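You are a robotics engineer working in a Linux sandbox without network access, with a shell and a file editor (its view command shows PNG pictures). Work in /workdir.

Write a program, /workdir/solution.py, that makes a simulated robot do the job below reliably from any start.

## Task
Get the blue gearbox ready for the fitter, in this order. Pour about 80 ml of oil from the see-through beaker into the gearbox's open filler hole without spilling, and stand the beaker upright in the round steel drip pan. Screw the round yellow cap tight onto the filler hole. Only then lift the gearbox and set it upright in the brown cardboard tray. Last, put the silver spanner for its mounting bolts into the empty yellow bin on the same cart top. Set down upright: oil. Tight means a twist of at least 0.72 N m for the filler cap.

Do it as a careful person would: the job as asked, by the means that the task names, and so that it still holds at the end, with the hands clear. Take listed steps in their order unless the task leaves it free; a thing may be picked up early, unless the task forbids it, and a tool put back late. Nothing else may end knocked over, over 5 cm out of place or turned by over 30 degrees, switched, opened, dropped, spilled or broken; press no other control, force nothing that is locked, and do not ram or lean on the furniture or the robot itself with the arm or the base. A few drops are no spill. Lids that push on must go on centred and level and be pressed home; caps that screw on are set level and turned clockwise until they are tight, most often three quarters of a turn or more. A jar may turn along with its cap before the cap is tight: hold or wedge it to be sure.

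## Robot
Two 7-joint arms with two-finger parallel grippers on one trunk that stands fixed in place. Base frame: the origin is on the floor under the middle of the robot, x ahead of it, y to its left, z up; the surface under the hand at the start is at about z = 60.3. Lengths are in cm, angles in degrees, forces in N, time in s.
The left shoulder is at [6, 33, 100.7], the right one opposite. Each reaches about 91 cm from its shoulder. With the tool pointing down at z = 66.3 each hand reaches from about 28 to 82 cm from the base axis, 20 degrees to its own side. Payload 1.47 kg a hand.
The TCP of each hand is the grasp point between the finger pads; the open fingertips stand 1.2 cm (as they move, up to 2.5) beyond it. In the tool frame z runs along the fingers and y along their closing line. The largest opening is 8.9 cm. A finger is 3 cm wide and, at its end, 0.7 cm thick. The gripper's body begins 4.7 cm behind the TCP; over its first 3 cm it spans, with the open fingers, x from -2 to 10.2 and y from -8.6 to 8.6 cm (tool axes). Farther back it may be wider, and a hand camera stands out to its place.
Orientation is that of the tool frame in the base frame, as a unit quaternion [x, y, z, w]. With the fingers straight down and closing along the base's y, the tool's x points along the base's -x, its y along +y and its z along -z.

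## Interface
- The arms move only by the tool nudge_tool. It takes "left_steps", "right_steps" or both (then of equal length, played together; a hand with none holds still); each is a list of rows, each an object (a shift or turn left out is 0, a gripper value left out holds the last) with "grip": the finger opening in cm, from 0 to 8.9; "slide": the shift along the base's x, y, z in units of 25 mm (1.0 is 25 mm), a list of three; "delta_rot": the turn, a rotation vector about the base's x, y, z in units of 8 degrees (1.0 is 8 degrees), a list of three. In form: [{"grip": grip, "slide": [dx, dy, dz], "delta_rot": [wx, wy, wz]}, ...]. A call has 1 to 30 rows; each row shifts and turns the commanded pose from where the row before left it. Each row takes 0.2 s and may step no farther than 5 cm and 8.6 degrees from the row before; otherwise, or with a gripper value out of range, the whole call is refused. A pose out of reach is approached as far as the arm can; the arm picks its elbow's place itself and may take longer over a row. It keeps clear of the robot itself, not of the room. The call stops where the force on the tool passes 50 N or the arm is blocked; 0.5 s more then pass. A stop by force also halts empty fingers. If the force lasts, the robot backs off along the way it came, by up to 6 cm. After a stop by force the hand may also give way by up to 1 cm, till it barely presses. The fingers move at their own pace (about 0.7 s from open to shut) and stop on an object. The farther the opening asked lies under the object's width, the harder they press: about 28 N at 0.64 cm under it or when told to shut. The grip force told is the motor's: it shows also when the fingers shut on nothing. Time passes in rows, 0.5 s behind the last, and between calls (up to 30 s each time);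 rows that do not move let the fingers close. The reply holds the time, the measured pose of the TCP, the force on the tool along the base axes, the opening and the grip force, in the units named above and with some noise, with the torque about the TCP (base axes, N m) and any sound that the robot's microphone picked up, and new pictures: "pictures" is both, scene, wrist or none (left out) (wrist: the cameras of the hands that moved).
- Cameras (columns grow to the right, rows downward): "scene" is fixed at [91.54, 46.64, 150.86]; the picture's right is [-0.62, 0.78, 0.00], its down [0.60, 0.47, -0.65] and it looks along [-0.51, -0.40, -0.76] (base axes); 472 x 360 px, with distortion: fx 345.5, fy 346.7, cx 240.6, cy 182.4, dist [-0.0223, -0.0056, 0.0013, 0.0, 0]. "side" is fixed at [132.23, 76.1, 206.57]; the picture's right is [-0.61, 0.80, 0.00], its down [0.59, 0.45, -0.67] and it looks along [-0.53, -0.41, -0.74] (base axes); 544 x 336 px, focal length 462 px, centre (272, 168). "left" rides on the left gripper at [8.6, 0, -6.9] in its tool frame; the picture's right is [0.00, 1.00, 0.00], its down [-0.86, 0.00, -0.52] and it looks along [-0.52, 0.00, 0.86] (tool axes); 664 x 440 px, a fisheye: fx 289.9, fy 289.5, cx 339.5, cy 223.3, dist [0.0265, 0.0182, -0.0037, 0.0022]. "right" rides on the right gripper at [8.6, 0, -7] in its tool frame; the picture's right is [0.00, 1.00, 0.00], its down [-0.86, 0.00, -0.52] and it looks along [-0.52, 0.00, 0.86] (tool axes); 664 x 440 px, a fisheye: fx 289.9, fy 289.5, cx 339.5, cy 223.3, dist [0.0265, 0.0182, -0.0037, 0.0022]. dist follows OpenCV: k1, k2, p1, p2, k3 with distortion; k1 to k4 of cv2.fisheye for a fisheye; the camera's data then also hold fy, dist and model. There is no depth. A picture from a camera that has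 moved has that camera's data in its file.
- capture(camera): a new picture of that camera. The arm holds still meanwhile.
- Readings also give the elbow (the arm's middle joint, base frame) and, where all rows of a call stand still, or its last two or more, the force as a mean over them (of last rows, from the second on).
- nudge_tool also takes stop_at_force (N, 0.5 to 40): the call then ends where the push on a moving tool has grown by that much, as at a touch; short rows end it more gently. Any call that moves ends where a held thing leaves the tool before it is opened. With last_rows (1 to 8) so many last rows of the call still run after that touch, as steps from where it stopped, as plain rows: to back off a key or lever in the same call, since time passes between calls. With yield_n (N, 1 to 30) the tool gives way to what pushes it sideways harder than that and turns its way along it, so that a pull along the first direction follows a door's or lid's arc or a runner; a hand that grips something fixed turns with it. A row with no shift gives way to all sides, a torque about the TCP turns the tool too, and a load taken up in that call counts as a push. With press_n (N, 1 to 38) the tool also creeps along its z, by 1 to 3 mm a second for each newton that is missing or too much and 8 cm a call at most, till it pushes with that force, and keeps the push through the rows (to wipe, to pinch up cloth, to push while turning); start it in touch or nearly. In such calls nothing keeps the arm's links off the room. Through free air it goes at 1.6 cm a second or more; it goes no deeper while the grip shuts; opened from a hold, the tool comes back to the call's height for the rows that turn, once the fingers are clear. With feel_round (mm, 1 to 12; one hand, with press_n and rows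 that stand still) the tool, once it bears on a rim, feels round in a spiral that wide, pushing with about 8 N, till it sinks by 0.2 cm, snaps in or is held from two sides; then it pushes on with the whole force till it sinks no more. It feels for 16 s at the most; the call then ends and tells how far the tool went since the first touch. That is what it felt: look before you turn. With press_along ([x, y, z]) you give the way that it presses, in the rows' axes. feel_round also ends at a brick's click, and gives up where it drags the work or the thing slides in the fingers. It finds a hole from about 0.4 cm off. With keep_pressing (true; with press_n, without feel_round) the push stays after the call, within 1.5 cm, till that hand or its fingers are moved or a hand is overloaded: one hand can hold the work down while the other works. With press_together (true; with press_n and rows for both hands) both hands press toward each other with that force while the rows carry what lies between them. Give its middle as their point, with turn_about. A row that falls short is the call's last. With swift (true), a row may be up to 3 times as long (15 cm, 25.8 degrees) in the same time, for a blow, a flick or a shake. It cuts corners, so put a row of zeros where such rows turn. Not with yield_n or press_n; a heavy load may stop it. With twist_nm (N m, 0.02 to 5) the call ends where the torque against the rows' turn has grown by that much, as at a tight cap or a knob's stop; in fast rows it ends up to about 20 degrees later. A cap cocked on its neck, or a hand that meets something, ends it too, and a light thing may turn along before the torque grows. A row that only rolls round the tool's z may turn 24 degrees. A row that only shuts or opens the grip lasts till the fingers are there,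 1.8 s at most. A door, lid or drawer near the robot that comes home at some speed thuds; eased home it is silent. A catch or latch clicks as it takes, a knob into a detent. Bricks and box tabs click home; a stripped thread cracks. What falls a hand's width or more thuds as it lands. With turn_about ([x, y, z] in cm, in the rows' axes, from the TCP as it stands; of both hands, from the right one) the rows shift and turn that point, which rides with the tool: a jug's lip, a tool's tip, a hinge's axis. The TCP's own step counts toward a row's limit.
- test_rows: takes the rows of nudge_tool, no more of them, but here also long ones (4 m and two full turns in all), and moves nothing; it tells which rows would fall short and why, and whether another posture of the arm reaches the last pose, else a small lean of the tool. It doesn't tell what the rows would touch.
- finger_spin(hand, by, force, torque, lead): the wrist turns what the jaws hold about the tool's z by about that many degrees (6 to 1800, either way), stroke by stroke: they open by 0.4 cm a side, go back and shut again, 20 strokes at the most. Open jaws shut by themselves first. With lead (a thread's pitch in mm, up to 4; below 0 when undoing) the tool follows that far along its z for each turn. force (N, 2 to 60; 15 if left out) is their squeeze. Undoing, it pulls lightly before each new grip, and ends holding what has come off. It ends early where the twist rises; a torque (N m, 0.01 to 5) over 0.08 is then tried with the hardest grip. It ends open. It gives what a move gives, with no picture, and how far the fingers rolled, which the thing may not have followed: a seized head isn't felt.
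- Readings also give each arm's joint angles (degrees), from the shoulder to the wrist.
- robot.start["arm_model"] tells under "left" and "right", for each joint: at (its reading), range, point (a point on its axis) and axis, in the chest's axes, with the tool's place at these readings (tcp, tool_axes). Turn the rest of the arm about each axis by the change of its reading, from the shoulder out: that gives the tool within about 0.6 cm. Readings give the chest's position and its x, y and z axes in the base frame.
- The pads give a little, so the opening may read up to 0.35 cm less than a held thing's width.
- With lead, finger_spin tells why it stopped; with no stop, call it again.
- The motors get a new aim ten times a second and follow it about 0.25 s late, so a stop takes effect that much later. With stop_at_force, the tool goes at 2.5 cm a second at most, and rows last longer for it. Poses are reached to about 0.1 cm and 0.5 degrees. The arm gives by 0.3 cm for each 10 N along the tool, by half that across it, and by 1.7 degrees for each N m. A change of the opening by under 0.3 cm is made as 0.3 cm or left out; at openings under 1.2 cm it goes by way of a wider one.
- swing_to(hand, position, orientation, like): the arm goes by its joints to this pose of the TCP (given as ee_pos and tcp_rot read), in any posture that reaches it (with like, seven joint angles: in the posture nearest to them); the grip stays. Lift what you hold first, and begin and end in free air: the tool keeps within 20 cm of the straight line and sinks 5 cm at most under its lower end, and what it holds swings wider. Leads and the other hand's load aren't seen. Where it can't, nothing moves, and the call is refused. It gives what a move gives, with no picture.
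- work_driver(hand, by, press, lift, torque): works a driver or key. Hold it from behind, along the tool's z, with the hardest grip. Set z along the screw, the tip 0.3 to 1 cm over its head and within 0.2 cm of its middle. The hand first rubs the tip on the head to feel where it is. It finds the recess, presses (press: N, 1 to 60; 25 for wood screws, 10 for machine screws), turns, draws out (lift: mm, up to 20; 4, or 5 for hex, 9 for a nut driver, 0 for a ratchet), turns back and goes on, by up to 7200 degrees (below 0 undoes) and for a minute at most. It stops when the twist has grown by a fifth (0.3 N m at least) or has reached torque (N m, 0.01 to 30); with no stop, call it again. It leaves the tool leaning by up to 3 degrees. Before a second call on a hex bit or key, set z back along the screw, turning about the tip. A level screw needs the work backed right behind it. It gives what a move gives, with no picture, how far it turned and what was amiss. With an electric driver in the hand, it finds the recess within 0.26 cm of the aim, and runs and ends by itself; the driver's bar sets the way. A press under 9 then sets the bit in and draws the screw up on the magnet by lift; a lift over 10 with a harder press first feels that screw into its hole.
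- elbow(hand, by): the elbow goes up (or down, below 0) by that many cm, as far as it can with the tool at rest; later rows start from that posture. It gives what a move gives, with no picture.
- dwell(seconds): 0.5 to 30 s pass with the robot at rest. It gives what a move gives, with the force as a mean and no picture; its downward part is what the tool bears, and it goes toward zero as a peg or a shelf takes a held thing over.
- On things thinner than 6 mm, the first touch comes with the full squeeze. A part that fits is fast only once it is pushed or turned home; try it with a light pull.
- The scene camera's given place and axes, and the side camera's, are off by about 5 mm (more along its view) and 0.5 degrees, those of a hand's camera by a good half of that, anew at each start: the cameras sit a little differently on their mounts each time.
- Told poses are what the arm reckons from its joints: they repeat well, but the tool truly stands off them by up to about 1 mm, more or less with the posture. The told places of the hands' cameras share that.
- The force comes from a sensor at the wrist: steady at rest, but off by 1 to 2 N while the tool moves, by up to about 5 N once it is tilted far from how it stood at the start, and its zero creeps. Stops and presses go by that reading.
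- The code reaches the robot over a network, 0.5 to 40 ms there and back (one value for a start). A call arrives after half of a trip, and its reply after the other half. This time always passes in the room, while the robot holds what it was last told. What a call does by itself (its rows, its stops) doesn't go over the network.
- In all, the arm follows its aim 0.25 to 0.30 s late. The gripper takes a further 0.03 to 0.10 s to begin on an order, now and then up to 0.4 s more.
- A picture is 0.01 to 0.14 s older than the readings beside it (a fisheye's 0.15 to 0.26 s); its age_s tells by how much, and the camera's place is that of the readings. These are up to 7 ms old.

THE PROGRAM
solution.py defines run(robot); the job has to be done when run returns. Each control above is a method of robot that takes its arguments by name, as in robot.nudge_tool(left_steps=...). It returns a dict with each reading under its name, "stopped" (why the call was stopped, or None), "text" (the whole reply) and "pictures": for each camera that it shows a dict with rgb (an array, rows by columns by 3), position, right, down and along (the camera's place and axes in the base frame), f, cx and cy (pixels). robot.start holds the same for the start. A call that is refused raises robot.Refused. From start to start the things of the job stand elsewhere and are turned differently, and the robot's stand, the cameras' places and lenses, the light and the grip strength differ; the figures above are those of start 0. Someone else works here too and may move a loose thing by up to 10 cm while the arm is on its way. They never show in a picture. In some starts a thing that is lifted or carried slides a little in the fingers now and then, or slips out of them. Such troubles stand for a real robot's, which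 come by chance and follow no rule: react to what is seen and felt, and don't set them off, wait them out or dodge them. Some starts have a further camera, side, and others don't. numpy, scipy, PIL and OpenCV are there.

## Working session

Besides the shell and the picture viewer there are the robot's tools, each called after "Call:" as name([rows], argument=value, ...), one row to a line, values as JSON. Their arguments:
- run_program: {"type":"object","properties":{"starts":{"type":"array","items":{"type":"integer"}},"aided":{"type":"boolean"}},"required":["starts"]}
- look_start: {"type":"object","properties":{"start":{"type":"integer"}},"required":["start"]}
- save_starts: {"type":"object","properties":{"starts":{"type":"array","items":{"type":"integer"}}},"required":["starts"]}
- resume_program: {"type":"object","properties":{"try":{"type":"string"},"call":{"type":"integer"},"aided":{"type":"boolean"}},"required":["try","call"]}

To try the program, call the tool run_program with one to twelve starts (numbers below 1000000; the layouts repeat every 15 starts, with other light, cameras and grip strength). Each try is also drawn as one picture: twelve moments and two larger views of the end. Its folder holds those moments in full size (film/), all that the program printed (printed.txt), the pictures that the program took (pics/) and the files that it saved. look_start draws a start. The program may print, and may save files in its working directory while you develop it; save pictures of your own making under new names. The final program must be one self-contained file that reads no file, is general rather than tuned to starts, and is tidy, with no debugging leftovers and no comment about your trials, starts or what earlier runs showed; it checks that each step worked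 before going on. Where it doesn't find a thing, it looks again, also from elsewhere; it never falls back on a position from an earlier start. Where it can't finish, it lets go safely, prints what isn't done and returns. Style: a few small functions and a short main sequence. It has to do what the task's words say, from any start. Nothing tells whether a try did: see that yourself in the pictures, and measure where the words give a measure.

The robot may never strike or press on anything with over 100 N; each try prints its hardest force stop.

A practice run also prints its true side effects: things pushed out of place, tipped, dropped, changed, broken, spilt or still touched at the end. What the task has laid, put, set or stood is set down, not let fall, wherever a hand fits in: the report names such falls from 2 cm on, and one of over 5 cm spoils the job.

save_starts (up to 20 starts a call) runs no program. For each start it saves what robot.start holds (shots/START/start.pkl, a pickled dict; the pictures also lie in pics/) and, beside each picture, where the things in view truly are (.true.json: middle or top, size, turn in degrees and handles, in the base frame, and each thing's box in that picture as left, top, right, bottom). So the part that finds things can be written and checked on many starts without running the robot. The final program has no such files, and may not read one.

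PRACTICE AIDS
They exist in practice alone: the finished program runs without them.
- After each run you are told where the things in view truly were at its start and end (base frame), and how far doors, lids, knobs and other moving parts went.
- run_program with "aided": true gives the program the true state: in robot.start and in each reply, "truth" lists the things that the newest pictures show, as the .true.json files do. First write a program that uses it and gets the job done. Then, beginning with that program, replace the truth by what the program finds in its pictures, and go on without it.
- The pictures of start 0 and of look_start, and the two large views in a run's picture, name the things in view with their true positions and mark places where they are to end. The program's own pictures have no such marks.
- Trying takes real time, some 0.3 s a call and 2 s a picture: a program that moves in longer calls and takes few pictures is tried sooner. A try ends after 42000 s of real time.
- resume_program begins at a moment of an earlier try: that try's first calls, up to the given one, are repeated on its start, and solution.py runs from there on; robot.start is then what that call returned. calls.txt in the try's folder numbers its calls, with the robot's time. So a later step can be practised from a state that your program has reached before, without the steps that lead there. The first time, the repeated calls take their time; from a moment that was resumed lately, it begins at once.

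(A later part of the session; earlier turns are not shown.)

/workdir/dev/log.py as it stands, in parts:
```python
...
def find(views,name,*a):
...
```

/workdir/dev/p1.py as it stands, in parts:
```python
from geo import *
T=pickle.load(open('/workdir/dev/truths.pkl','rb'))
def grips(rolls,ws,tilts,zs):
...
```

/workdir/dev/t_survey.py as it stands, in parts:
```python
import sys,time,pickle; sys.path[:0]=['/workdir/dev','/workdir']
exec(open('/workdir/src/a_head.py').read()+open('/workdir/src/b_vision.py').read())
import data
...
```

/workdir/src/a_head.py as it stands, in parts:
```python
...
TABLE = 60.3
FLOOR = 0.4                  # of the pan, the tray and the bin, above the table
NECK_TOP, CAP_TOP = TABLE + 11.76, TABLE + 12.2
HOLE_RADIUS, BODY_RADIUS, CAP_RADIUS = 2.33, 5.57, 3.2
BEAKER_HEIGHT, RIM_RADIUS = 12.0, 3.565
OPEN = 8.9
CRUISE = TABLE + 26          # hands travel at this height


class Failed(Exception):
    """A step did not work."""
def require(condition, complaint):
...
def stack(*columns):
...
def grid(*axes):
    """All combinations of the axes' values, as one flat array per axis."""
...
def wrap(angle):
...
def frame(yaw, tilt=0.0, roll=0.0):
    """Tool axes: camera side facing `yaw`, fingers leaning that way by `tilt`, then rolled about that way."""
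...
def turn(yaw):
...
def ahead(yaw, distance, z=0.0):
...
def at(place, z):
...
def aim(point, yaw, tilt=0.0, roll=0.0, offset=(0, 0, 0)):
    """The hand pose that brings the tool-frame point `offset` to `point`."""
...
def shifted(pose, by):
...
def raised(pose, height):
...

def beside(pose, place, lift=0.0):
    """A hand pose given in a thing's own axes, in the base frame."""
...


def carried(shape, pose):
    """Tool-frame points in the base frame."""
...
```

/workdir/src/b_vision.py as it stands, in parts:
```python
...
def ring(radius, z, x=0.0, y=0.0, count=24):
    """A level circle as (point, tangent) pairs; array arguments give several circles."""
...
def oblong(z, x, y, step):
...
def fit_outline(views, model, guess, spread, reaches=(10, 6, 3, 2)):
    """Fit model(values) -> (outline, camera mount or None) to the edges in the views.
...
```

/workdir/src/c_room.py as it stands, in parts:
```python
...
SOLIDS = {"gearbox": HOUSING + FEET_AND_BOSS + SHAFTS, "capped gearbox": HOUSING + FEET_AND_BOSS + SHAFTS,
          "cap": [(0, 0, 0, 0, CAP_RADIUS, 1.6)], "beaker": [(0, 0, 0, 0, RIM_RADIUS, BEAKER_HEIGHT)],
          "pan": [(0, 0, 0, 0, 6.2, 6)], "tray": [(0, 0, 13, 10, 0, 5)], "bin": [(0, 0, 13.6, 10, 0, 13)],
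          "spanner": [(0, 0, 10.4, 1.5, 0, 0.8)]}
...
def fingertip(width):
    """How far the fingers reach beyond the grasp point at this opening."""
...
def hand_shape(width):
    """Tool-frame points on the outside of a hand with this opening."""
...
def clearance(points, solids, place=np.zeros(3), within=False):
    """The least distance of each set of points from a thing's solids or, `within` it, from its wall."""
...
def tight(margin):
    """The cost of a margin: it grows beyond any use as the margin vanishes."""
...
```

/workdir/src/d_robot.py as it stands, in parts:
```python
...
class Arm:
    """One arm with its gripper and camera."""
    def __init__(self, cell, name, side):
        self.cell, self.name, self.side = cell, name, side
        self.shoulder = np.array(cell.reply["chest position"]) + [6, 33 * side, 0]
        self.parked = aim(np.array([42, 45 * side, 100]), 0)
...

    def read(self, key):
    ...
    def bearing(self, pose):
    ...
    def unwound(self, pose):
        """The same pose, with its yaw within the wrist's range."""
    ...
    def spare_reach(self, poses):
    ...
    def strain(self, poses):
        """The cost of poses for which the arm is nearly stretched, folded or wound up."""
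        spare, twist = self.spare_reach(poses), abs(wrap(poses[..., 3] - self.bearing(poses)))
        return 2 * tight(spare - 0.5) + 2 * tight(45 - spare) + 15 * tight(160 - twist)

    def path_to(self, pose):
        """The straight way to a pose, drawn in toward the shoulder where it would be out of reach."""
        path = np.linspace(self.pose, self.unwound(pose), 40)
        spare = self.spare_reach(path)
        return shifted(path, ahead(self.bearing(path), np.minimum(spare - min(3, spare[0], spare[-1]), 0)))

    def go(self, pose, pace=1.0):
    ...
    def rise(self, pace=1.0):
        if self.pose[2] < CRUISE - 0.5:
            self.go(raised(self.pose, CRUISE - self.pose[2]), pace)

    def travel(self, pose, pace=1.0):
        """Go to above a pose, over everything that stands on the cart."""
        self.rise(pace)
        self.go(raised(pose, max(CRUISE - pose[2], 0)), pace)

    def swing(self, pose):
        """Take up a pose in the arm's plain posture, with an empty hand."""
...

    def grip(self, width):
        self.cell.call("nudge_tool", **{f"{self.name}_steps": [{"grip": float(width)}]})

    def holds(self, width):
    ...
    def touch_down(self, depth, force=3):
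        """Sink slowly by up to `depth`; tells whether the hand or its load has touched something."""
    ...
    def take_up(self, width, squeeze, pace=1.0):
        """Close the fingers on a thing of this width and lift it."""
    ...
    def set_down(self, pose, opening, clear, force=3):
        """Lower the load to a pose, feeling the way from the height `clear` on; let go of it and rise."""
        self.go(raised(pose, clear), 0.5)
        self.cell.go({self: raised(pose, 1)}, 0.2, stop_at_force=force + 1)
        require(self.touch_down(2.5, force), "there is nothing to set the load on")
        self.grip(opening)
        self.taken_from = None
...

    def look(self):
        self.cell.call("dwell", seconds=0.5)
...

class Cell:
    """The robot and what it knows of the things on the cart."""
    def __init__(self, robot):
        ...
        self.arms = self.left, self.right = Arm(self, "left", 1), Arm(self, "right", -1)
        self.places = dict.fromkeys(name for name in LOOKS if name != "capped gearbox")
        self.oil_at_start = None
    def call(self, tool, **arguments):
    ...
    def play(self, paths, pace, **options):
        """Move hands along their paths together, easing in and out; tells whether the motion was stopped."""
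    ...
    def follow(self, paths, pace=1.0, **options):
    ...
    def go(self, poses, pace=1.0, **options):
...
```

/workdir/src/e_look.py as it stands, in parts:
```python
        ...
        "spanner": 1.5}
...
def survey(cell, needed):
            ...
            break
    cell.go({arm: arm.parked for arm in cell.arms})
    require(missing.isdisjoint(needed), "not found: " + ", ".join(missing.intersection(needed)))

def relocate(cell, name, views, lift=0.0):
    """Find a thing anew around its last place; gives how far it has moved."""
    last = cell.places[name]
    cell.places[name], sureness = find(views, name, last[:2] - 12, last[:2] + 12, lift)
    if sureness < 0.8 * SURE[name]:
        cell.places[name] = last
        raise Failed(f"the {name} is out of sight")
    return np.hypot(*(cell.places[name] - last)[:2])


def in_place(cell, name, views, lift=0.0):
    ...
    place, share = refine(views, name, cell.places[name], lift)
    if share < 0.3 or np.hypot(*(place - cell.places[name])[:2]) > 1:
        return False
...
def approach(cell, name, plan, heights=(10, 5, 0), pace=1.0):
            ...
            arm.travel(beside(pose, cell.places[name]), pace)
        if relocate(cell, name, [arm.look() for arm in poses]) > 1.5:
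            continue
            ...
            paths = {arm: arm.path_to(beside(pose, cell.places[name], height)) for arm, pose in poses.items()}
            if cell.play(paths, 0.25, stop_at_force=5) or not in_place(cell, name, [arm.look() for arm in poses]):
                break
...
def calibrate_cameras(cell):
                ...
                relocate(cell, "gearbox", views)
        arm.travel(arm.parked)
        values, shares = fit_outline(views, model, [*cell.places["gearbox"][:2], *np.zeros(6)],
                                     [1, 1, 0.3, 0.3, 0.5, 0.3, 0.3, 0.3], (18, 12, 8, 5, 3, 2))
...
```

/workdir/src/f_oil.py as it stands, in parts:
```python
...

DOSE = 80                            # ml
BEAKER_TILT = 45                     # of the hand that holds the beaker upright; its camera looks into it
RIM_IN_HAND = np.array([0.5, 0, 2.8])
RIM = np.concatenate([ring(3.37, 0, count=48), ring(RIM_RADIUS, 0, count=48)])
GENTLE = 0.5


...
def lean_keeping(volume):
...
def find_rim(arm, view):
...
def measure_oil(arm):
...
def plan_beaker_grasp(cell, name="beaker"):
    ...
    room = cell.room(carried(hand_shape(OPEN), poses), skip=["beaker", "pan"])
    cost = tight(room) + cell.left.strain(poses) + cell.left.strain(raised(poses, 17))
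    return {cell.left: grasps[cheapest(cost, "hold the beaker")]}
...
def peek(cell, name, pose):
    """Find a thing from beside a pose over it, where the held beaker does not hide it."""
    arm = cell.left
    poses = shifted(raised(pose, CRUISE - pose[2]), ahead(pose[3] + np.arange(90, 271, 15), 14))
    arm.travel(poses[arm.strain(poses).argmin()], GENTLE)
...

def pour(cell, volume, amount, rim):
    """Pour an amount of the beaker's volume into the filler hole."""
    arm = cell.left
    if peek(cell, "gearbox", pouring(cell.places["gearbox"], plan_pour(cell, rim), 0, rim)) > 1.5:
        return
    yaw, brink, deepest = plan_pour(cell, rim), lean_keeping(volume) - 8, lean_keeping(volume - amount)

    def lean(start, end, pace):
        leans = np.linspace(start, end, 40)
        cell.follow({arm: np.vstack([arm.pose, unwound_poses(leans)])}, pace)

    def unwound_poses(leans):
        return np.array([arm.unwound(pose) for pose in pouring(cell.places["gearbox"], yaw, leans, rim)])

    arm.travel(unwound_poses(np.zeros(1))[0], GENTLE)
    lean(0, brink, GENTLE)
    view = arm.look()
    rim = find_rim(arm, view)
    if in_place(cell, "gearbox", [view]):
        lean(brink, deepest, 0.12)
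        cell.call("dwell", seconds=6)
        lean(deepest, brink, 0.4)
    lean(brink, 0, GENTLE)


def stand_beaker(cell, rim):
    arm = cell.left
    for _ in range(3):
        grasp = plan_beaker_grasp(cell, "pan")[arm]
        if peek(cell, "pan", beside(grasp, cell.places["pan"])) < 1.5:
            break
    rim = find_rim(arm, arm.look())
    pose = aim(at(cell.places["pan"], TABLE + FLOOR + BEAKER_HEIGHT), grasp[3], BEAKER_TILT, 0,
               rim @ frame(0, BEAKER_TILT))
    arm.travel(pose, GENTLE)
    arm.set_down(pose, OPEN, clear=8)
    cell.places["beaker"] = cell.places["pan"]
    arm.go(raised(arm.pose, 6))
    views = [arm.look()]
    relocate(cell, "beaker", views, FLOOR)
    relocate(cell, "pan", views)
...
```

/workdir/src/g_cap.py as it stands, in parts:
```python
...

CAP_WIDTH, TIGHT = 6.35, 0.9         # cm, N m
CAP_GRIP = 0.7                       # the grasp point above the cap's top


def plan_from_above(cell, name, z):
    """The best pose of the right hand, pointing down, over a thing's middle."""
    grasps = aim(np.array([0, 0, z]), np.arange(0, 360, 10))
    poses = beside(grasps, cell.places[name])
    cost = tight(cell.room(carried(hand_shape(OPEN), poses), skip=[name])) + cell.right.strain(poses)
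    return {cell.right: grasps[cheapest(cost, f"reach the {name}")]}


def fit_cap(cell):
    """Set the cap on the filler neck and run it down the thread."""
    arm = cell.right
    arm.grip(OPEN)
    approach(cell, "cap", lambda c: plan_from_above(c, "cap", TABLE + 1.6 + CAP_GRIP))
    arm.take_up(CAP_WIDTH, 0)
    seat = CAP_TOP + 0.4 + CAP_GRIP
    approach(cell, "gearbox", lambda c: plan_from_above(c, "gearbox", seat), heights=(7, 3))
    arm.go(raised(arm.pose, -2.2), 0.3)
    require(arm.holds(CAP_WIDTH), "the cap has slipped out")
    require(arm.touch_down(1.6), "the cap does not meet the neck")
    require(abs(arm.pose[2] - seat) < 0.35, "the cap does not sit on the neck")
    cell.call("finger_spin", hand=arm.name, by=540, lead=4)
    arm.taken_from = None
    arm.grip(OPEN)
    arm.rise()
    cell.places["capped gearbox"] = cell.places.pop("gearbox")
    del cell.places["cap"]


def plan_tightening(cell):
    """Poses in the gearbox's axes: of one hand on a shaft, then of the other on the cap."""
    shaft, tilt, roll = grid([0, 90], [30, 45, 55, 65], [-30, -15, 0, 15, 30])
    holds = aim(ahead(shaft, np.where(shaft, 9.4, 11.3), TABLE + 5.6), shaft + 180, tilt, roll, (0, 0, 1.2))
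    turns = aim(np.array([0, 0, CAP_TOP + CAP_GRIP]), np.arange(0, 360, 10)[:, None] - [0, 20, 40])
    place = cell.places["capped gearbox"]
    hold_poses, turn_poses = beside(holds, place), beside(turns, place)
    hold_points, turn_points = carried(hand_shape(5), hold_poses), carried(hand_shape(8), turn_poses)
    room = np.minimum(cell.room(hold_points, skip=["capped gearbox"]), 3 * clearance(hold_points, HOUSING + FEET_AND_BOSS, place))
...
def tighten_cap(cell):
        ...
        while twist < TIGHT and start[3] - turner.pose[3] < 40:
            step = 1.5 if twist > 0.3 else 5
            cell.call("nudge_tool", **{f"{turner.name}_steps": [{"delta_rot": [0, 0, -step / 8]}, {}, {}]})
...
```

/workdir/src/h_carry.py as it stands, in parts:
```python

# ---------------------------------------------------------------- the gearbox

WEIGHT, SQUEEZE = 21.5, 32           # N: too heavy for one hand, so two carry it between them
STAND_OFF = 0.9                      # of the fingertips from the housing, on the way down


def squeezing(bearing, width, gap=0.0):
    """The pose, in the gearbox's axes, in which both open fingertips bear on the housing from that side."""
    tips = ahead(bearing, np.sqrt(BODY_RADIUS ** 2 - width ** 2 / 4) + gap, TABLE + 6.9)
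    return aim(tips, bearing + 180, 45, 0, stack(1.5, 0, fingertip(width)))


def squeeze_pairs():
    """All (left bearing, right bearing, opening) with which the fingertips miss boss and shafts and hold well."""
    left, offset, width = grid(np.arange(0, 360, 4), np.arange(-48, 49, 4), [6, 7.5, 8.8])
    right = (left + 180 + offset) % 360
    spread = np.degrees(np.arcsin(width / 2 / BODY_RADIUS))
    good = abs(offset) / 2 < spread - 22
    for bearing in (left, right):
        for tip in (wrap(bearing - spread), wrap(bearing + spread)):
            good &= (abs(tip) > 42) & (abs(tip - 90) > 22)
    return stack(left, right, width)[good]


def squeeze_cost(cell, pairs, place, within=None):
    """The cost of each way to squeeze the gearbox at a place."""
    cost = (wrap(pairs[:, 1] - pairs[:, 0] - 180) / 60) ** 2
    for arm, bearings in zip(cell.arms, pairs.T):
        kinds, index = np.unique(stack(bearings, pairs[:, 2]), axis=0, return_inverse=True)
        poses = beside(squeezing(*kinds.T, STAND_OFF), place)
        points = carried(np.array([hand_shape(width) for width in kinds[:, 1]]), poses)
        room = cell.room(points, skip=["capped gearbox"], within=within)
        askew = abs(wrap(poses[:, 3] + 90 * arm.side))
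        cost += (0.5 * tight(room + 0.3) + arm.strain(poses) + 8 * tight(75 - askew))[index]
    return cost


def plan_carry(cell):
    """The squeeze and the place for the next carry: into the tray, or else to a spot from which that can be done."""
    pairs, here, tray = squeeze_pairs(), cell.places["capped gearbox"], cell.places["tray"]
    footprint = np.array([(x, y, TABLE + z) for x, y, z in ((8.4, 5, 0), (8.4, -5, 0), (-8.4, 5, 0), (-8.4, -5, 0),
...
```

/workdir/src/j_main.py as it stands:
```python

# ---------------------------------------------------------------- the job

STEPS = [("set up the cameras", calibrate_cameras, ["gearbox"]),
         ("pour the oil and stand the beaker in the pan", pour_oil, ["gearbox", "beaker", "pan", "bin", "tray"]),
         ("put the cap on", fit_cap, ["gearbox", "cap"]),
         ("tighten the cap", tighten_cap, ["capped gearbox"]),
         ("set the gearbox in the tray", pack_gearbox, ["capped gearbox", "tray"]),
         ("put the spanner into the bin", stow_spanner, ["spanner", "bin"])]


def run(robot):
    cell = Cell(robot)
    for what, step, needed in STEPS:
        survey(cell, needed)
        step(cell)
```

```bash
cd /workdir; python3 - <<'EOF'
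import re
def sub(path, old, new, count=1):
    s=open(path).read(); assert old in s, (path, old[:60]); open(path,'w').write(s.replace(old,new,count))

sub('src/a_head.py','''def beside(pose''','''def cruising(pose):
    return raised(pose, np.maximum(CRUISE - pose[..., 2], 0))


def beside(pose''')
sub('src/a_head.py','''CRUISE = TABLE + 26          # hands travel at this height
''','''CRUISE = TABLE + 26          # hands travel at this height
GENTLE = 0.5                 # the pace with a load
''')
sub('src/f_oil.py','GENTLE = 0.5\n','')

sub('src/d_robot.py','''        spare, twist = self.spare_reach(poses), abs(wrap(poses[..., 3] - self.bearing(poses)))
        return 2 * tight(spare - 0.5) + 2 * tight(45 - spare) + 15 * tight(160 - twist)
''','''        spare = np.array([self.spare_reach(poses), self.spare_reach(cruising(poses))])
        twist = abs(wrap(poses[..., 3] - self.bearing(poses)))
        return 2 * tight(spare.min(0) - 0.5) + 2 * tight(46 - spare.max(0)) + 15 * tight(160 - twist)
''')
sub('src/d_robot.py','''        """The straight way to a pose, drawn in toward the shoulder where it would be out of reach."""
        path = np.linspace(self.pose, self.unwound(pose), 40)
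        spare = self.spare_reach(path)
        return shifted(path, ahead(self.bearing(path), np.minimum(spare - min(3, spare[0], spare[-1]), 0)))
''','''        """The straight way to a pose, bent where it would pass too far from the shoulder or too near."""
        path = np.linspace(self.pose, self.unwound(pose), 40)
        spare = self.spare_reach(path)
        allowed = np.clip(spare, min(3, spare[0], spare[-1]), max(42, spare[0], spare[-1]))
        return shifted(path, ahead(self.bearing(path), spare - allowed))
''')
sub('src/d_robot.py','''            self.go(raised(self.pose, CRUISE - self.pose[2]), pace)
''','''            self.go(cruising(self.pose), pace)
''')
sub('src/d_robot.py','''        self.go(raised(pose, max(CRUISE - pose[2], 0)), pace)
''','''        self.go(cruising(pose), pace)
''')
sub('src/d_robot.py','''    def grip(self, width):
        self.cell.call("nudge_tool", **{f"{self.name}_steps": [{"grip": float(width)}]})
''','''    def park(self):
        if np.linalg.norm(self.pose - self.parked) > 3:
            self.swing(self.parked)

    def grip(self, width):
        if abs(self.read("gripper_width") - width) > 0.2:
            self.cell.call("nudge_tool", **{f"{self.name}_steps": [{"grip": float(width)}]})
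''')
sub('src/d_robot.py','''    def look(self):''','''    def let_go(self):
        """Put back what the hand has taken up, open it and get clear."""
        width = self.read("gripper_width")
        if self.taken_from is not None and width > 0.5 and self.holds(width):
            self.travel(self.taken_from, GENTLE)
            self.set_down(self.taken_from, min(width + 2.5, OPEN), clear=8)
        self.taken_from = None
        self.grip(min(width + 2.5, OPEN))
        self.park()

    def look(self):''')
sub('src/d_robot.py','''        self.go(raised(pose, clear), 0.5)
        self.cell.go({self: raised(pose, 1)}, 0.2, stop_at_force=force + 1)
        require(self.touch_down(2.5, force), "there is nothing to set the load on")
''','''        self.go(raised(pose, clear), GENTLE)
        self.cell.go({self: raised(pose, 1)}, 0.2, stop_at_force=force + 2)
        require(self.touch_down(2.5, force), "there is nothing to set the load on")
''')

sub('src/e_look.py','''    """Find a thing anew around its last place; gives how far it has moved."""
    last = cell.places[name]
    cell.places[name], sureness = find(views, name, last[:2] - 12, last[:2] + 12, lift)
    if sureness < 0.8 * SURE[name]:
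        cell.places[name] = last
        raise Failed(f"the {name} is out of sight")
    return np.hypot(*(cell.places[name] - last)[:2])
''','''    """Find a thing anew around its last place; tells whether it has moved."""
    last = cell.places[name]
    place, sureness = find(views, name, last[:2] - 12, last[:2] + 12, lift)
    require(sureness > 0.8 * SURE[name], f"the {name} is out of sight")
    cell.places[name] = place
    return np.hypot(*(place - last)[:2]) > 1.5 or abs(wrap(place[2] - last[2])) > 6
''')
sub('src/e_look.py','share < 0.3 or','share < 0.22 or')
sub('src/e_look.py','for arm in poses]) > 1.5:','for arm in poses]):')
sub('src/e_look.py','''        arm.travel(arm.parked)
''','''        arm.park()
''')
sub('src/e_look.py','''    cell.go({arm: arm.parked for arm in cell.arms})
''','''    cell.go({arm: arm.parked for arm in cell.arms})
''')

sub('src/f_oil.py','''DOSE = 80                            # ml
''','''DOSE = 80                            # ml
CLING = 11                           # ml: oil is thick, so this much more stays in the beaker than its lean allows
''')
s=open('src/f_oil.py').read()
a=s.index('def pour(cell'); 
s=s[:a]+'''def pour(cell, volume, amount, rim):
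    """Pour an amount of the beaker's volume into the filler hole, unless the gearbox has moved."""
    def lean_to(lean, pace):
        leans = np.linspace(BEAKER_TILT - arm.pose[4], lean, 40)[1:]
        poses = pouring(cell.places["gearbox"], yaw, np.maximum(leans, 0), rim)
        cell.follow({arm: np.array([arm.pose, *map(arm.unwound, poses)])}, pace)

    arm, yaw = cell.left, plan_pour(cell, rim)
    if peek(cell, "gearbox", pouring(cell.places["gearbox"], yaw, 0, rim)):
        return
    brink = lean_keeping(volume) - 8
    arm.travel(pouring(cell.places["gearbox"], yaw, 0, rim), GENTLE)
    try:
        lean_to(brink, GENTLE)
        view = arm.look()
        rim = find_rim(arm, view)
        if in_place(cell, "gearbox", [view]):
            lean_to(lean_keeping(volume - amount - CLING), 0.12)
            cell.call("dwell", seconds=6)
            lean_to(brink, 0.4)
    finally:
        lean_to(0, GENTLE)


def stand_beaker(cell):
    """Stand the held beaker in the middle of the pan."""
    arm = cell.left
    for _ in range(3):
        grasp = plan_beaker_grasp(cell, "pan")[arm]
        if not peek(cell, "pan", beside(grasp, cell.places["pan"])):
            break
    arm.travel(beside(grasp, cell.places["pan"]), GENTLE)
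    rim = find_rim(arm, arm.look()) @ frame(0, BEAKER_TILT)
    pose = aim(np.array([0, 0, TABLE + FLOOR + BEAKER_HEIGHT]), grasp[3], BEAKER_TILT, 0, rim)
    arm.set_down(beside(pose, cell.places["pan"]), OPEN, clear=8)
    cell.places["beaker"] = cell.places["pan"]
    views = [arm.look()]
    relocate(cell, "beaker", views, FLOOR)
    relocate(cell, "pan", views)
    require(np.hypot(*(cell.places["beaker"] - cell.places["pan"])[:2]) < 2.8, "the beaker is not in the pan")


def pour_oil(cell):
    arm = cell.left
    arm.grip(OPEN)
    approach(cell, "beaker", plan_beaker_grasp)
    arm.take_up(6.9, 6.0, GENTLE)
    for _ in range(6):
        volume, rim = measure_oil(arm)
        cell.oil_at_start = cell.oil_at_start or volume
        lacking = DOSE - (cell.oil_at_start - volume)
        if lacking < 5:
            return stand_beaker(cell)
        pour(cell, volume, lacking - 2, rim)
    raise Failed("the oil does not flow as it should")
'''
s=s.replace("shifted(raised(pose, CRUISE - pose[2]), ahead","shifted(cruising(pose), ahead")
s=s.replace("cell.left.strain(poses) + cell.left.strain(raised(poses, 17))","2 * cell.left.strain(poses)")
s=s.replace("where the held beaker does not hide it.","where the held beaker does not hide it; tells whether it has moved.")
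open('src/f_oil.py','w').write(s)

s=open('src/g_cap.py').read()
a=s.index('CAP_WIDTH, TIGHT'); b=s.index('def plan_tightening')
s=s[:a]+'''CAP_WIDTH, TIGHT = 6.35, 0.9         # cm, N m
CAP_GRIP = 0.7                       # the grasp point above the cap's top
CAP_TRAVEL = 0.4                     # from lying on the neck to tight
STROKE = 240                         # the most that the hand turns clockwise with one grip


def plan_from_above(cell, name, z, stroke=0):
    """The best pose of the right hand, pointing down, over a thing's middle, with room for a clockwise stroke."""
    grasps = aim(np.array([0, 0, z]), np.arange(0, 360, 10)[:, None] - np.linspace(0, stroke, 25))
    poses = beside(grasps, cell.places[name])
    cost = tight(cell.room(carried(hand_shape(OPEN), poses), skip=[name])) + cell.right.strain(poses)
    return {cell.right: grasps[cheapest(cost.max(1), f"reach the {name}")][0]}


def find_held_cap(arm):
    """The middle of the held cap's top, from the grasp point."""
    def model(offset):
        return ring(CAP_RADIUS, 0, count=60) + [arm.pose[:3] + offset, np.zeros(3)], None

    offset, shares = fit_outline([arm.look()], model, [0, 0, -CAP_GRIP], 0.5, (16, 10, 6, 3, 2))
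    require(shares[0] > 0.2, "the cap does not sit right in the hand")
    return offset


def set_cap_on(cell):
    arm = cell.right
    arm.grip(OPEN)
    approach(cell, "cap", lambda c: plan_from_above(c, "cap", TABLE + 1.6 + CAP_GRIP))
    arm.take_up(CAP_WIDTH, 0)
    seat = CAP_TOP + CAP_TRAVEL + CAP_GRIP
    approach(cell, "gearbox", lambda c: plan_from_above(c, "gearbox", seat, STROKE), heights=(7, 3))
    find_held_cap(arm)
    arm.go(raised(arm.pose, -2.2), 0.3)
    require(arm.holds(CAP_WIDTH), "the cap has slipped out")
    require(arm.touch_down(1.6), "the cap does not meet the neck")
    require(abs(arm.pose[2] - seat) < 0.35, "the cap does not sit on the neck")
    arm.taken_from = None
    cell.places["capped gearbox"] = cell.places.pop("gearbox")
    del cell.places["cap"]


def fit_cap(cell):
    """Set the cap on the filler neck and run it down the thread until it begins to bite."""
    arm = cell.right
    if "cap" in cell.places:
        set_cap_on(cell)
    else:
        approach(cell, "capped gearbox", lambda c: plan_from_above(c, "capped gearbox", CAP_TOP + CAP_GRIP, STROKE))
    start = arm.pose
    for _ in range(4):
        arm.grip(0)
        require(arm.holds(CAP_WIDTH), "the hand has missed the cap")
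        bites = cell.play({arm: np.linspace(arm.pose, arm.pose - [0, 0, 0, STROKE, 0, 0])}, 1, press_n=10, twist_nm=0.25)
        arm.grip(8)
        if bites:
            arm.rise()
            return relocate(cell, "capped gearbox", [arm.look()])
        arm.go(raised(start, CAP_TOP + CAP_GRIP - start[2]), 1.1)
    raise Failed("the cap does not catch the thread")


'''+s[b:]
s=s.replace("step = 1.5 if twist > 0.3 else 5","step = 1 if twist > 0.3 else 2.5")
open('src/g_cap.py','w').write(s)

open('src/h_carry.py','w').write('''

# ---------------------------------------------------------------- the gearbox

WEIGHT, SQUEEZE = 21.5, 32           # N: too heavy for one hand, so two carry it squeezed between them
STAND_OFF = 0.9                      # of the fingertips from the housing, on the way down
OVER_WALL = 7.5                      # the lift that clears the tray's wall
FOOTPRINT = np.concatenate([oblong(TABLE, 8.4, 5, 1.5)[:, 0], ring(BODY_RADIUS, TABLE)[:, 0],
                            stack([10.5, 12.2, 0, 0], [0, 0, 8, 10.4], TABLE + 4.7)])


def squeezing(bearing, gap=0.0):
    """The pose, in the gearbox's axes, in which both open fingertips bear on the housing from that side."""
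    tips = ahead(bearing, np.sqrt(BODY_RADIUS ** 2 - OPEN ** 2 / 4) + gap, TABLE + 6.9)
    return aim(tips, bearing + 180, 45, 0, (1.5, 0, fingertip(OPEN)))


def squeeze_costs(cell, place, within=None):
    """The sides from which a hand misses boss and shafts, and the cost of each pair of them (left, right)."""
    sides = np.r_[-12:13:4, 88:125:4, 160:273:4]
    poses = beside(squeezing(sides, STAND_OFF), place)
    room = cell.room(carried(hand_shape(OPEN), poses), skip=["capped gearbox"], within=within)
    left, right = (0.5 * tight(room + 0.3) + arm.strain(poses) + 8 * tight(60 - abs(wrap(poses[:, 3] + 90 * arm.side)))
                   for arm in cell.arms)
    return sides, left[:, None] + right + 10 * tight(58 - abs(wrap(sides[:, None] - sides + 180)))


def footprints(places):
    return FOOTPRINT @ np.swapaxes(turn(places[..., 2]), -1, -2) + at(places, 0)[..., None, :]


def tray_room(cell, places):
    """The least distance of the gearbox from the tray's walls, seen from above."""
    return clearance(footprints(places) * [1, 1, 0], SOLIDS["tray"], cell.places["tray"], within=True)


def plan_goal(cell, yaw):
    """The gearbox's place in the tray at this yaw, and the cost of each squeeze there."""
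    goals = stack(*grid(np.arange(-5, 5, 0.2), np.arange(-5, 5, 0.2)), yaw) + at(cell.places["tray"], 0)
    room = tray_room(cell, goals)
    best = (np.minimum(room, 1.2) - goals[:, 0] / 20).argmax()
    return goals[best], squeeze_costs(cell, goals[best], "tray")[1] + 0.5 * tight(room[best] - 0.2)


def plan_squeeze(cell):
    """Both hands' poses, in the gearbox's axes, from which it can be carried into the tray as it stands."""
    here = cell.places["capped gearbox"]
    sides, cost = squeeze_costs(cell, here, "tray" if tray_room(cell, here) > -2 else None)
    pair = cheapest(cost + plan_goal(cell, here[2])[1], "carry the gearbox")
    return {arm: squeezing(sides[index], STAND_OFF) for arm, index in zip(cell.arms, pair)}


def slide_path(here, spot):
    """The places that the gearbox passes when it is slid to a spot and then turned there."""
    return np.concatenate([np.linspace(here, at(spot, here[2]), 12), np.linspace(at(spot, here[2]), spot, 36)])


def plan_slide(cell):
    """The spot and yaw, reached by turning clockwise, from which the gearbox is best carried; None if it is there."""
    here, tray = cell.places["capped gearbox"], cell.places["tray"]
    plans = [((squeeze_costs(cell, here)[1] + plan_goal(cell, here[2])[1]).min() - 2.5, None)]
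    for yaw in here[2] - (here[2] - tray[2] - np.array([-8, 0, 8, 172, 180, 188])) % 360:
        into = plan_goal(cell, yaw)[1]
        for way, aside in zip(*grid(np.arange(0, 0.51, 0.1), [-8, -4, 0, 4, 8])):
            spot = at(here + way * (tray - here) + [0, aside, 0], yaw)
            room = cell.room(footprints(slide_path(here, spot)[3:]), skip=["capped gearbox"]).min()
            cost = 2 * tight(room - 0.3) + np.hypot(*(spot - here)[:2]) / 20 + (here[2] - yaw) / 250
            if cost < 20:
                plans.append((cost + (squeeze_costs(cell, spot)[1] + into).min(), spot))
    return plans[cheapest(np.array([cost for cost, _ in plans]), "line the gearbox up")[0]][1]


def slide_gearbox(cell, spot):
    """Slide and turn the gearbox on the cart by its cap. Turning clockwise cannot loosen that."""
    arm, here = cell.right, cell.places["capped gearbox"]
    spot = at(spot, max(spot[2], here[2] - STROKE))
    grasp = approach(cell, "capped gearbox",
                     lambda c: plan_from_above(c, "capped gearbox", CAP_TOP + CAP_GRIP, here[2] - spot[2]))[arm]
    if np.hypot(*(cell.places["capped gearbox"] - here)[:2]) < 1.5:
        arm.grip(0)
        require(arm.holds(CAP_WIDTH), "the hand has missed the cap")
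        zero = arm.read("force")[2]
        for _ in range(8):
            if zero - arm.read("force")[2] < WEIGHT / 3:
                cell.play({arm: arm.path_to(raised(arm.pose, 0.1))}, 0.02)
        path = beside(grasp, slide_path(here, spot))
        cell.follow({arm: path + arm.pose - path[0]}, GENTLE)
        cell.places["capped gearbox"] = spot
        arm.grip(OPEN)
    arm.rise()
    relocate(cell, "capped gearbox", [arm.look()])
    arm.park()


class Squeeze:
    """The gearbox between the open fingertips of both hands."""

    def __init__(self, cell):
        for arm in cell.arms:
            arm.grip(OPEN)
        grasps = approach(cell, "capped gearbox", plan_squeeze)
        self.cell, self.start = cell, cell.places["capped gearbox"]
        cell.go({arm: beside(shifted(grasp, ahead(grasp[3], STAND_OFF)), self.start) for arm, grasp in grasps.items()}, 0.1)
        self.unloaded = sum(arm.read("force")[2] for arm in cell.arms)
        self.press(SQUEEZE)
        self.hold = {arm: arm.pose[:3] - at(self.start, 0) for arm in cell.arms}

    def press(self, force):
        rest = [{"slide": [0, 0, 0]}] * 10
        self.cell.call("nudge_tool", left_steps=rest, right_steps=rest, press_n=force, press_together=True)

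    def load(self):
        return self.unloaded - sum(arm.read("force")[2] for arm in self.cell.arms)

    def move(self, place, lift, pace):
        """Move toward a place and lift, making good each arm's sag, so that the gearbox hangs level."""
        ways = {arm: at(place, lift) + hold - arm.pose[:3] for arm, hold in self.hold.items()}
        level = np.mean(list(ways.values()), 0)
        paths = {arm: np.linspace(arm.pose, shifted(arm.pose, at(level, way[2]))) for arm, way in ways.items()}
        return self.cell.play(paths, pace, press_n=SQUEEZE, press_together=True)

    def haul(self, place, lift, pace=0.3):
        require(not self.move(place, lift, pace), f"the carry was stopped: {self.cell.reply['stopped']}")
        require(self.load() > WEIGHT / 2, "the hands do not bear the gearbox")

    def land(self, place, floor):
        self.haul(place, floor + 1.2)
        for _ in range(8):
            if self.load() > 3:
                self.move(place, floor - 0.4, 0.08)
        self.cell.places["capped gearbox"] = place
        self.press(3)

    def release(self):
        poses = {arm: shifted(arm.pose, ahead(arm.pose[3], -1.5)) for arm in self.cell.arms}
        for goal, pace in ((poses, 0.15), ({arm: cruising(pose) for arm, pose in poses.items()}, GENTLE)):
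            for _ in range(4):
                if not self.cell.play({arm: arm.path_to(pose) for arm, pose in goal.items()}, pace):
                    break


def carry_gearbox(cell):
    """Lift the gearbox with both hands and set it in the tray, or else back where it stood."""
    squeeze = Squeeze(cell)
    start = squeeze.start
    try:
        goal = plan_goal(cell, start[2])[0]
        squeeze.haul(start, 2.5, 0.1)
        squeeze.haul(start, OVER_WALL)
        for place in np.linspace(start, goal, 4)[1:]:
            squeeze.haul(place, OVER_WALL, 0.4)
        require(in_place(cell, "tray", [arm.look() for arm in cell.arms]), "the tray has moved")
        goal = plan_goal(cell, start[2])[0]
        squeeze.haul(goal, OVER_WALL - 1)
        squeeze.haul(goal, 4)
        squeeze.land(goal, FLOOR)
    except Failed:
        if min(arm.read("grasp_force") for arm in cell.arms) > 4 or squeeze.load() > WEIGHT / 2:
            squeeze.move(cell.right.pose[:3] - squeeze.hold[cell.right], OVER_WALL, 0.3)
            squeeze.haul(start, OVER_WALL)
            squeeze.land(start, 0)
        raise
    finally:
        squeeze.release()


def pack_gearbox(cell):
    for _ in range(4):
        spot = None if tray_room(cell, cell.places["capped gearbox"]) > -2 else plan_slide(cell)
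        if spot is None:
            break
        slide_gearbox(cell, spot)
    carry_gearbox(cell)
    views = [arm.look() for arm in cell.arms]
    relocate(cell, "capped gearbox", views, FLOOR)
    relocate(cell, "tray", views)
    require(tray_room(cell, cell.places["capped gearbox"]) > -0.5, "the gearbox is not well inside the tray")
''')

open('src/j_main.py','w').write('''

# ---------------------------------------------------------------- the job

STEPS = [("set up the cameras", calibrate_cameras, ["gearbox", "beaker", "pan", "bin", "tray"]),
         ("pour the oil and stand the beaker in the pan", pour_oil, ["gearbox", "beaker", "pan"]),
         ("screw the cap on", fit_cap, ["gearbox", "cap", "capped gearbox"]),
         ("tighten the cap", tighten_cap, ["capped gearbox"]),
         ("set the gearbox in the tray", pack_gearbox, ["capped gearbox", "tray"]),
         ("put the spanner into the bin", stow_spanner, ["spanner", "bin"])]


def get_clear(cell):
    for arm in cell.arms:
        try:
            arm.let_go()
        except Failed as failure:
            print(f"The {arm.name} hand cannot get clear: {failure}")


def attempt(cell, what, step, needed):
    """Do a step; where it fails, get clear, look at everything afresh and try again."""
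    for retry in range(4):
        try:
            if retry or any(cell.places.get(name, 0) is None for name in needed):
                survey(cell, needed)
            step(cell)
            return True
        except Failed as failure:
            print(f"Could not {what}: {failure}")
        finally:
            get_clear(cell)
    return False


def run(robot):
    cell = Cell(robot)
    for index, step in enumerate(STEPS):
        if not attempt(cell, *step):
            print("Not done:", "; ".join(what for what, _, _ in STEPS[index:]))
            return
    print("The job is done.")
''')
EOF
cat > dev/t_plan.py <<'EOF'
exec(open('/workdir/dev/lib.py').read())
T=pickle.load(open('/workdir/dev/truths.pkl','rb'))
class R: start={'chest position':[0,0,100.7]}
Arm.grip=lambda s,w:None
_c=cheapest; last=[]
def cheapest(c,w): last.append(round(float(c.min()),1)); return _c(c,w)
np.set_printoptions(precision=0)
for n,t in T.items():
    c=Cell(R); c.places={k:np.array(v) for k,v in t.items()}; c.places['bin'][2]+=90
    for k in ('cap','beaker','pan'): c.places[k][2]=0
    out=[]; t0=time.time(); last.clear()
    def tr(f):
        try: return f()
        except Failed as e: return str(e)
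    if 'oil' in sys.argv:
        out+=[tr(lambda:plan_beaker_grasp(c)[c.left][3]),tr(lambda:plan_pour(c,RIM_IN_HAND)),tr(lambda:plan_beaker_grasp(c,'pan')[c.left][3])]
    c.places['beaker']=c.places['pan']
    if 'cap' in sys.argv: out+=[tr(lambda:plan_from_above(c,'cap',62.6)[c.right][3]),tr(lambda:plan_from_above(c,'gearbox',73.6,STROKE)[c.right][3])]
    c.places['capped gearbox']=c.places.pop('gearbox'); del c.places['cap']
    if 'cap' in sys.argv: out+=[tr(lambda:{a.name:beside(p,c.places['capped gearbox'])[3:] for a,p in plan_tightening(c).items()})]
    if 'carry' in sys.argv:
        out+=[c.places['capped gearbox'],c.places['tray']]
        for i in range(3):
            r=tr(lambda:plan_slide(c)); out.append(r)
            if r is None or isinstance(r,str): break
            c.places['capped gearbox']=at(r,max(r[2],c.places['capped gearbox'][2]-STROKE))
        g=plan_goal(c,c.places['capped gearbox'][2])[0]
        r=tr(lambda:plan_squeeze(c))
        out+=['goal',g,'%.1f'%tray_room(c,g)]+([r] if isinstance(r,str) else [np.array([wrap(p[3]+180),wrap(p[3]+g[2]),a.spare_reach(beside(p,g)),a.spare_reach(cruising(beside(p,c.places['capped gearbox'])))]) for a,p in r.items()])
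        c.places['capped gearbox']=g
    else: c.places['capped gearbox']=c.places['tray']
    if 'spanner' in sys.argv: out+=[tr(lambda:plan_spanner(c))]
    print(n,round(time.time()-t0,1),last,*[str(o).replace('array','') for o in out])
EOF
export OMP_NUM_THREADS=1; python3 dev/t_plan.py carry & python3 dev/t_plan.py oil cap spanner > /tmp/o.txt; wait; cat /tmp/o.txt
```

```text
0 1.2 [5.5, 1.5, 4.0] [  30.   -6. -124.] [67.  2. 85.] [  41.   -8. -275.] None goal [  69.   -1. -275.] 1.3 [ 12. -83.   9.  35.] [-180.   85.    8.   39.]
1 1.1 [5.6, 2.4, 4.9] [ 45.  -5. 175.] [73. -2. 76.] [45. -5. 84.] None goal [75. -5. 84.] 1.1 [ 12. -84.   2.  32.] [172.  76.   7.  38.]
2 0.7 [5.9, 8.4] [ 36. -12. -82.] [ 76. -10.  84.] None goal [ 74.  -9. -82.] 0.9 [-164.  -66.    6.   39.] [-12.  86.   4.  44.]
3 0.4 [1.8, 4.3] [36.  3. -1.] [ 65.   3. 180.] None goal [62.  0. -1.] 1.2 [ 88. -93.  12.  40.] [-88.  91.  13.  39.]
4 1.3 [5.8, 2.0, 4.5] [ 27.  -6. -18.] [ 73.  -8. -90.] [ 41.  -7. -82.] None goal [ 71.  -7. -82.] 1.1 [176. -86.   4.  35.] [-8. 90.  5. 37.]
5 0.9 [12.7, 7.9, 10.4] [50. -4. 80.] [76.  2. 66.] [  50.    4. -114.] None goal [  74.    4. -114.] 1.2 [-140.  -74.    7.   34.] [12. 78.  5. 30.]
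6 1.0 [11.7, 7.8, 10.3] [ 49.  -7. 165.] [ 81.   1. 179.] [ 49. -15.   7.] None goal [79. -1.  7.] 1.0 [116. -57.   7.  30.] [-108.   79.    1.   34.]
7 1.9 [7.5, 6.0, 3.1, 5.6] [  35.   -4. -170.] [ 77. -12. 103.] [  44.  -10. -445.] [  44.  -10. -445.] None goal [  75.  -11. -445.] 1.1 [-168.  -73.    4.   35.] [-8. 87.  3. 36.]
8 1.5 [6.4, 3.5, 6.0] [ 40. -20. -47.] [ 78.  -8. -90.] [ 40. -20. -98.] None goal [ 76.  -7. -98.] 1.1 [-156.  -74.    3.   30.] [ 0. 82.  3. 40.]
9 0.8 [6.3, 1.7, 4.2] [  46.   -4. -177.] [ 67. -15. -87.] [  46.    4. -259.] None goal [  70.  -16. -259.] 1.1 [  4. -75.   6.  37.] [164.  85.   8.  31.]
10 1.2 [7.7, 4.8, 7.3] [ 38. -11.  56.] [  74.  -22. -176.] [ 38. -11.   4.] None goal [ 72. -25.   4.] 1.3 [120. -56.   2.  40.] [-92.  92.   2.  40.]
11 1.3 [5.3, 2.2, 4.7] [ 36. -16.   2.] [ 72.  -9. -99.] [ 36. -16. -99.] None goal [ 70.  -8. -99.] 1.3 [-168.  -87.    4.   33.] [12. 93.  5. 40.]
12 2.1 [15.6, 14.6, 11.9, 14.4] [ 42. -22. 179.] [ 82. -13. -90.] [ 42. -22. -90.] [ 42. -22. -90.] None goal [ 80. -12. -90.] 1.3 [-148.  -58.    2.   28.] [-12.  78.   2.  39.]
13 1.3 [7.3, 3.2, 5.7] [  34.   -4. -112.] [77.  6.  0.] [  42.   -6. -352.] None goal [  74.    4. -352.] 1.1 [ 96. -76.   7.  37.] [-104.   84.    2.   38.]
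14 1.4 [7.1, 3.4, 5.9] [  36.   -9. -127.] [76.  2. 93.] [  44.  -11. -267.] None goal [  79.    1. -267.] 1.2 [ 12. -75.   2.  33.] [160.  73.   3.  41.]
0 1.6 [0.8, 0.5, 1.5, 0.4, 0.8, 2.2, 1.4] 335.0 250 225.0 10.0 290.0 {'right': ([146.,  65., -30.]), 'left': ([16.,  0.,  0.])} (([  0.,   0.,  63., 180.,   0.,   0.]), ([  0.,   0.,  63., 330.,   0.,   0.]))
1 1.4 [0.9, 0.6, 1.1, 0.5, 0.6, 1.9, 1.7] 260.0 245 230.0 350.0 340.0 {'right': ([445.,  65.,   0.]), 'left': ([435.,   0.,   0.])} (([  0.,   0.,  63., 180.,   0.,   0.]), ([ 0.,  0., 63., 30.,  0.,  0.]))
2 1.3 [0.8, 0.6, 1.2, 0.5, 0.7, 1.7, 2.8] 290.0 250 240.0 0.0 240.0 {'right': ([98., 65.,  0.]), 'left': ([-2.,  0.,  0.])} (([ 0.,  0., 63.,  0.,  0.,  0.]), ([  0.,  -3.,  63., 180.,   0.,  24.]))
3 1.4 [1.5, 0.6, 1.0, 0.7, 0.6, 4.9, 2.3] 60.0 10 255.0 90.0 170.0 {'left': ([179.,  45.,   0.]), 'right': ([179.,   0.,   0.])} (([ 0.,  0., 63.,  0.,  0.,  0.]), ([-1.,  0., 63., 30.,  0.,  0.]))
4 1.4 [0.8, 0.9, 1.4, 0.5, 0.9, 2.1, 1.5] 15.0 215 115.0 350.0 190.0 {'left': ([252.,  65., -30.]), 'right': ([122.,   0.,   0.])} (([  0.,   0.,  63., 180.,   0.,   0.]), ([  0.,   0.,  63., 330.,   0.,   0.]))
5 1.5 [0.9, 0.7, 1.2, 0.6, 0.7, 2.2, 1.6] 40.0 45 250.0 310.0 70.0 {'left': ([260.,  45.,  30.]), 'right': ([330.,   0.,   0.])} (([ 0.,  0., 63.,  0.,  0.,  0.]), ([  0.,   0.,  63., 330.,   0.,   0.]))
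6 1.5 [0.8, 0.6, 0.9, 0.6, 0.7, 1.8, 3.2] 340.0 235 240.0 30.0 350.0 {'right': ([435.,  65.,   0.]), 'left': ([435.,   0.,   0.])} (([  0.,   0.,  63., 180.,   0.,   0.]), ([ 0.,  3., 63.,  0.,  0., 24.]))
7 1.4 [3.7, 0.5, 1.1, 0.6, 0.7, 2.0, 1.2] 45.0 255 120.0 20.0 330.0 {'right': ([100.,  65.,  30.]), 'left': ([-90.,   0.,   0.])} (([ 0.,  0., 63.,  0.,  0.,  0.]), ([ 0.,  0., 63., 30.,  0.,  0.]))
8 1.5 [1.3, 0.7, 1.1, 0.6, 0.7, 2.2, 2.6] 55.0 25 255.0 350.0 190.0 {'left': ([223.,  65.,  30.]), 'right': ([33.,  0.,  0.])} (([  0.,   0.,  63., 180.,   0.,   0.]), ([ -1.,  -2.,  63.,  15.,   0., -12.]))
9 1.5 [1.0, 0.5, 1.1, 0.6, 0.7, 2.0, 1.7] 50.0 245 230.0 350.0 330.0 {'right': ([93., 65.,  0.]), 'left': ([83.,  0.,  0.])} (([ 0.,  0., 63.,  0.,  0.,  0.]), ([ -1.,   0.,  63., 330.,   0.,   0.]))
10 1.5 [0.9, 0.6, 1.2, 0.6, 0.7, 1.8, 2.3] 55.0 25 240.0 10.0 100.0 {'left': ([236.,  65.,   0.]), 'right': ([376.,   0.,   0.])} (([  0.,   0.,  63., 180.,   0.,   0.]), ([ 0.,  3., 63.,  0.,  0., 24.]))
11 1.5 [0.9, 0.6, 1.1, 0.6, 0.8, 2.3, 2.3] 320.0 15 235.0 0.0 150.0 {'left': ([272.,  65., -30.]), 'right': ([42.,  0.,  0.])} (([ 0.,  0., 63.,  0.,  0.,  0.]), ([  0.,  -2.,  63.,   0.,   0., -12.]))
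12 1.5 [0.9, 0.9, 0.9, 0.6, 0.7, 2.3, 3.7] 5.0 220 60.0 350.0 320.0 {'right': ([449.,  65., -30.]), 'left': ([319.,   0.,   0.])} (([ 0.,  0., 63.,  0.,  0.,  0.]), ([ -2.,  -1.,  63.,  30.,   0., -24.]))
13 1.5 [0.8, 0.5, 1.1, 0.4, 0.7, 2.4, 1.9] 35.0 255 235.0 10.0 280.0 {'right': ([158.,  65., -30.]), 'left': ([28.,  0.,  0.])} (([  0.,   0.,  63., 180.,   0.,   0.]), ([ 0.,  0., 63., 30.,  0.,  0.]))
14 1.6 [0.7, 0.5, 1.1, 0.5, 0.7, 2.2, 1.4] 0.0 260 225.0 50.0 280.0 {'right': ([143.,  65., -30.]), 'left': ([13.,  0.,  0.])} (([ 0.,  0., 63.,  0.,  0.,  0.]), ([ 0.,  0., 63., 30.,  0.,  0.]))
```

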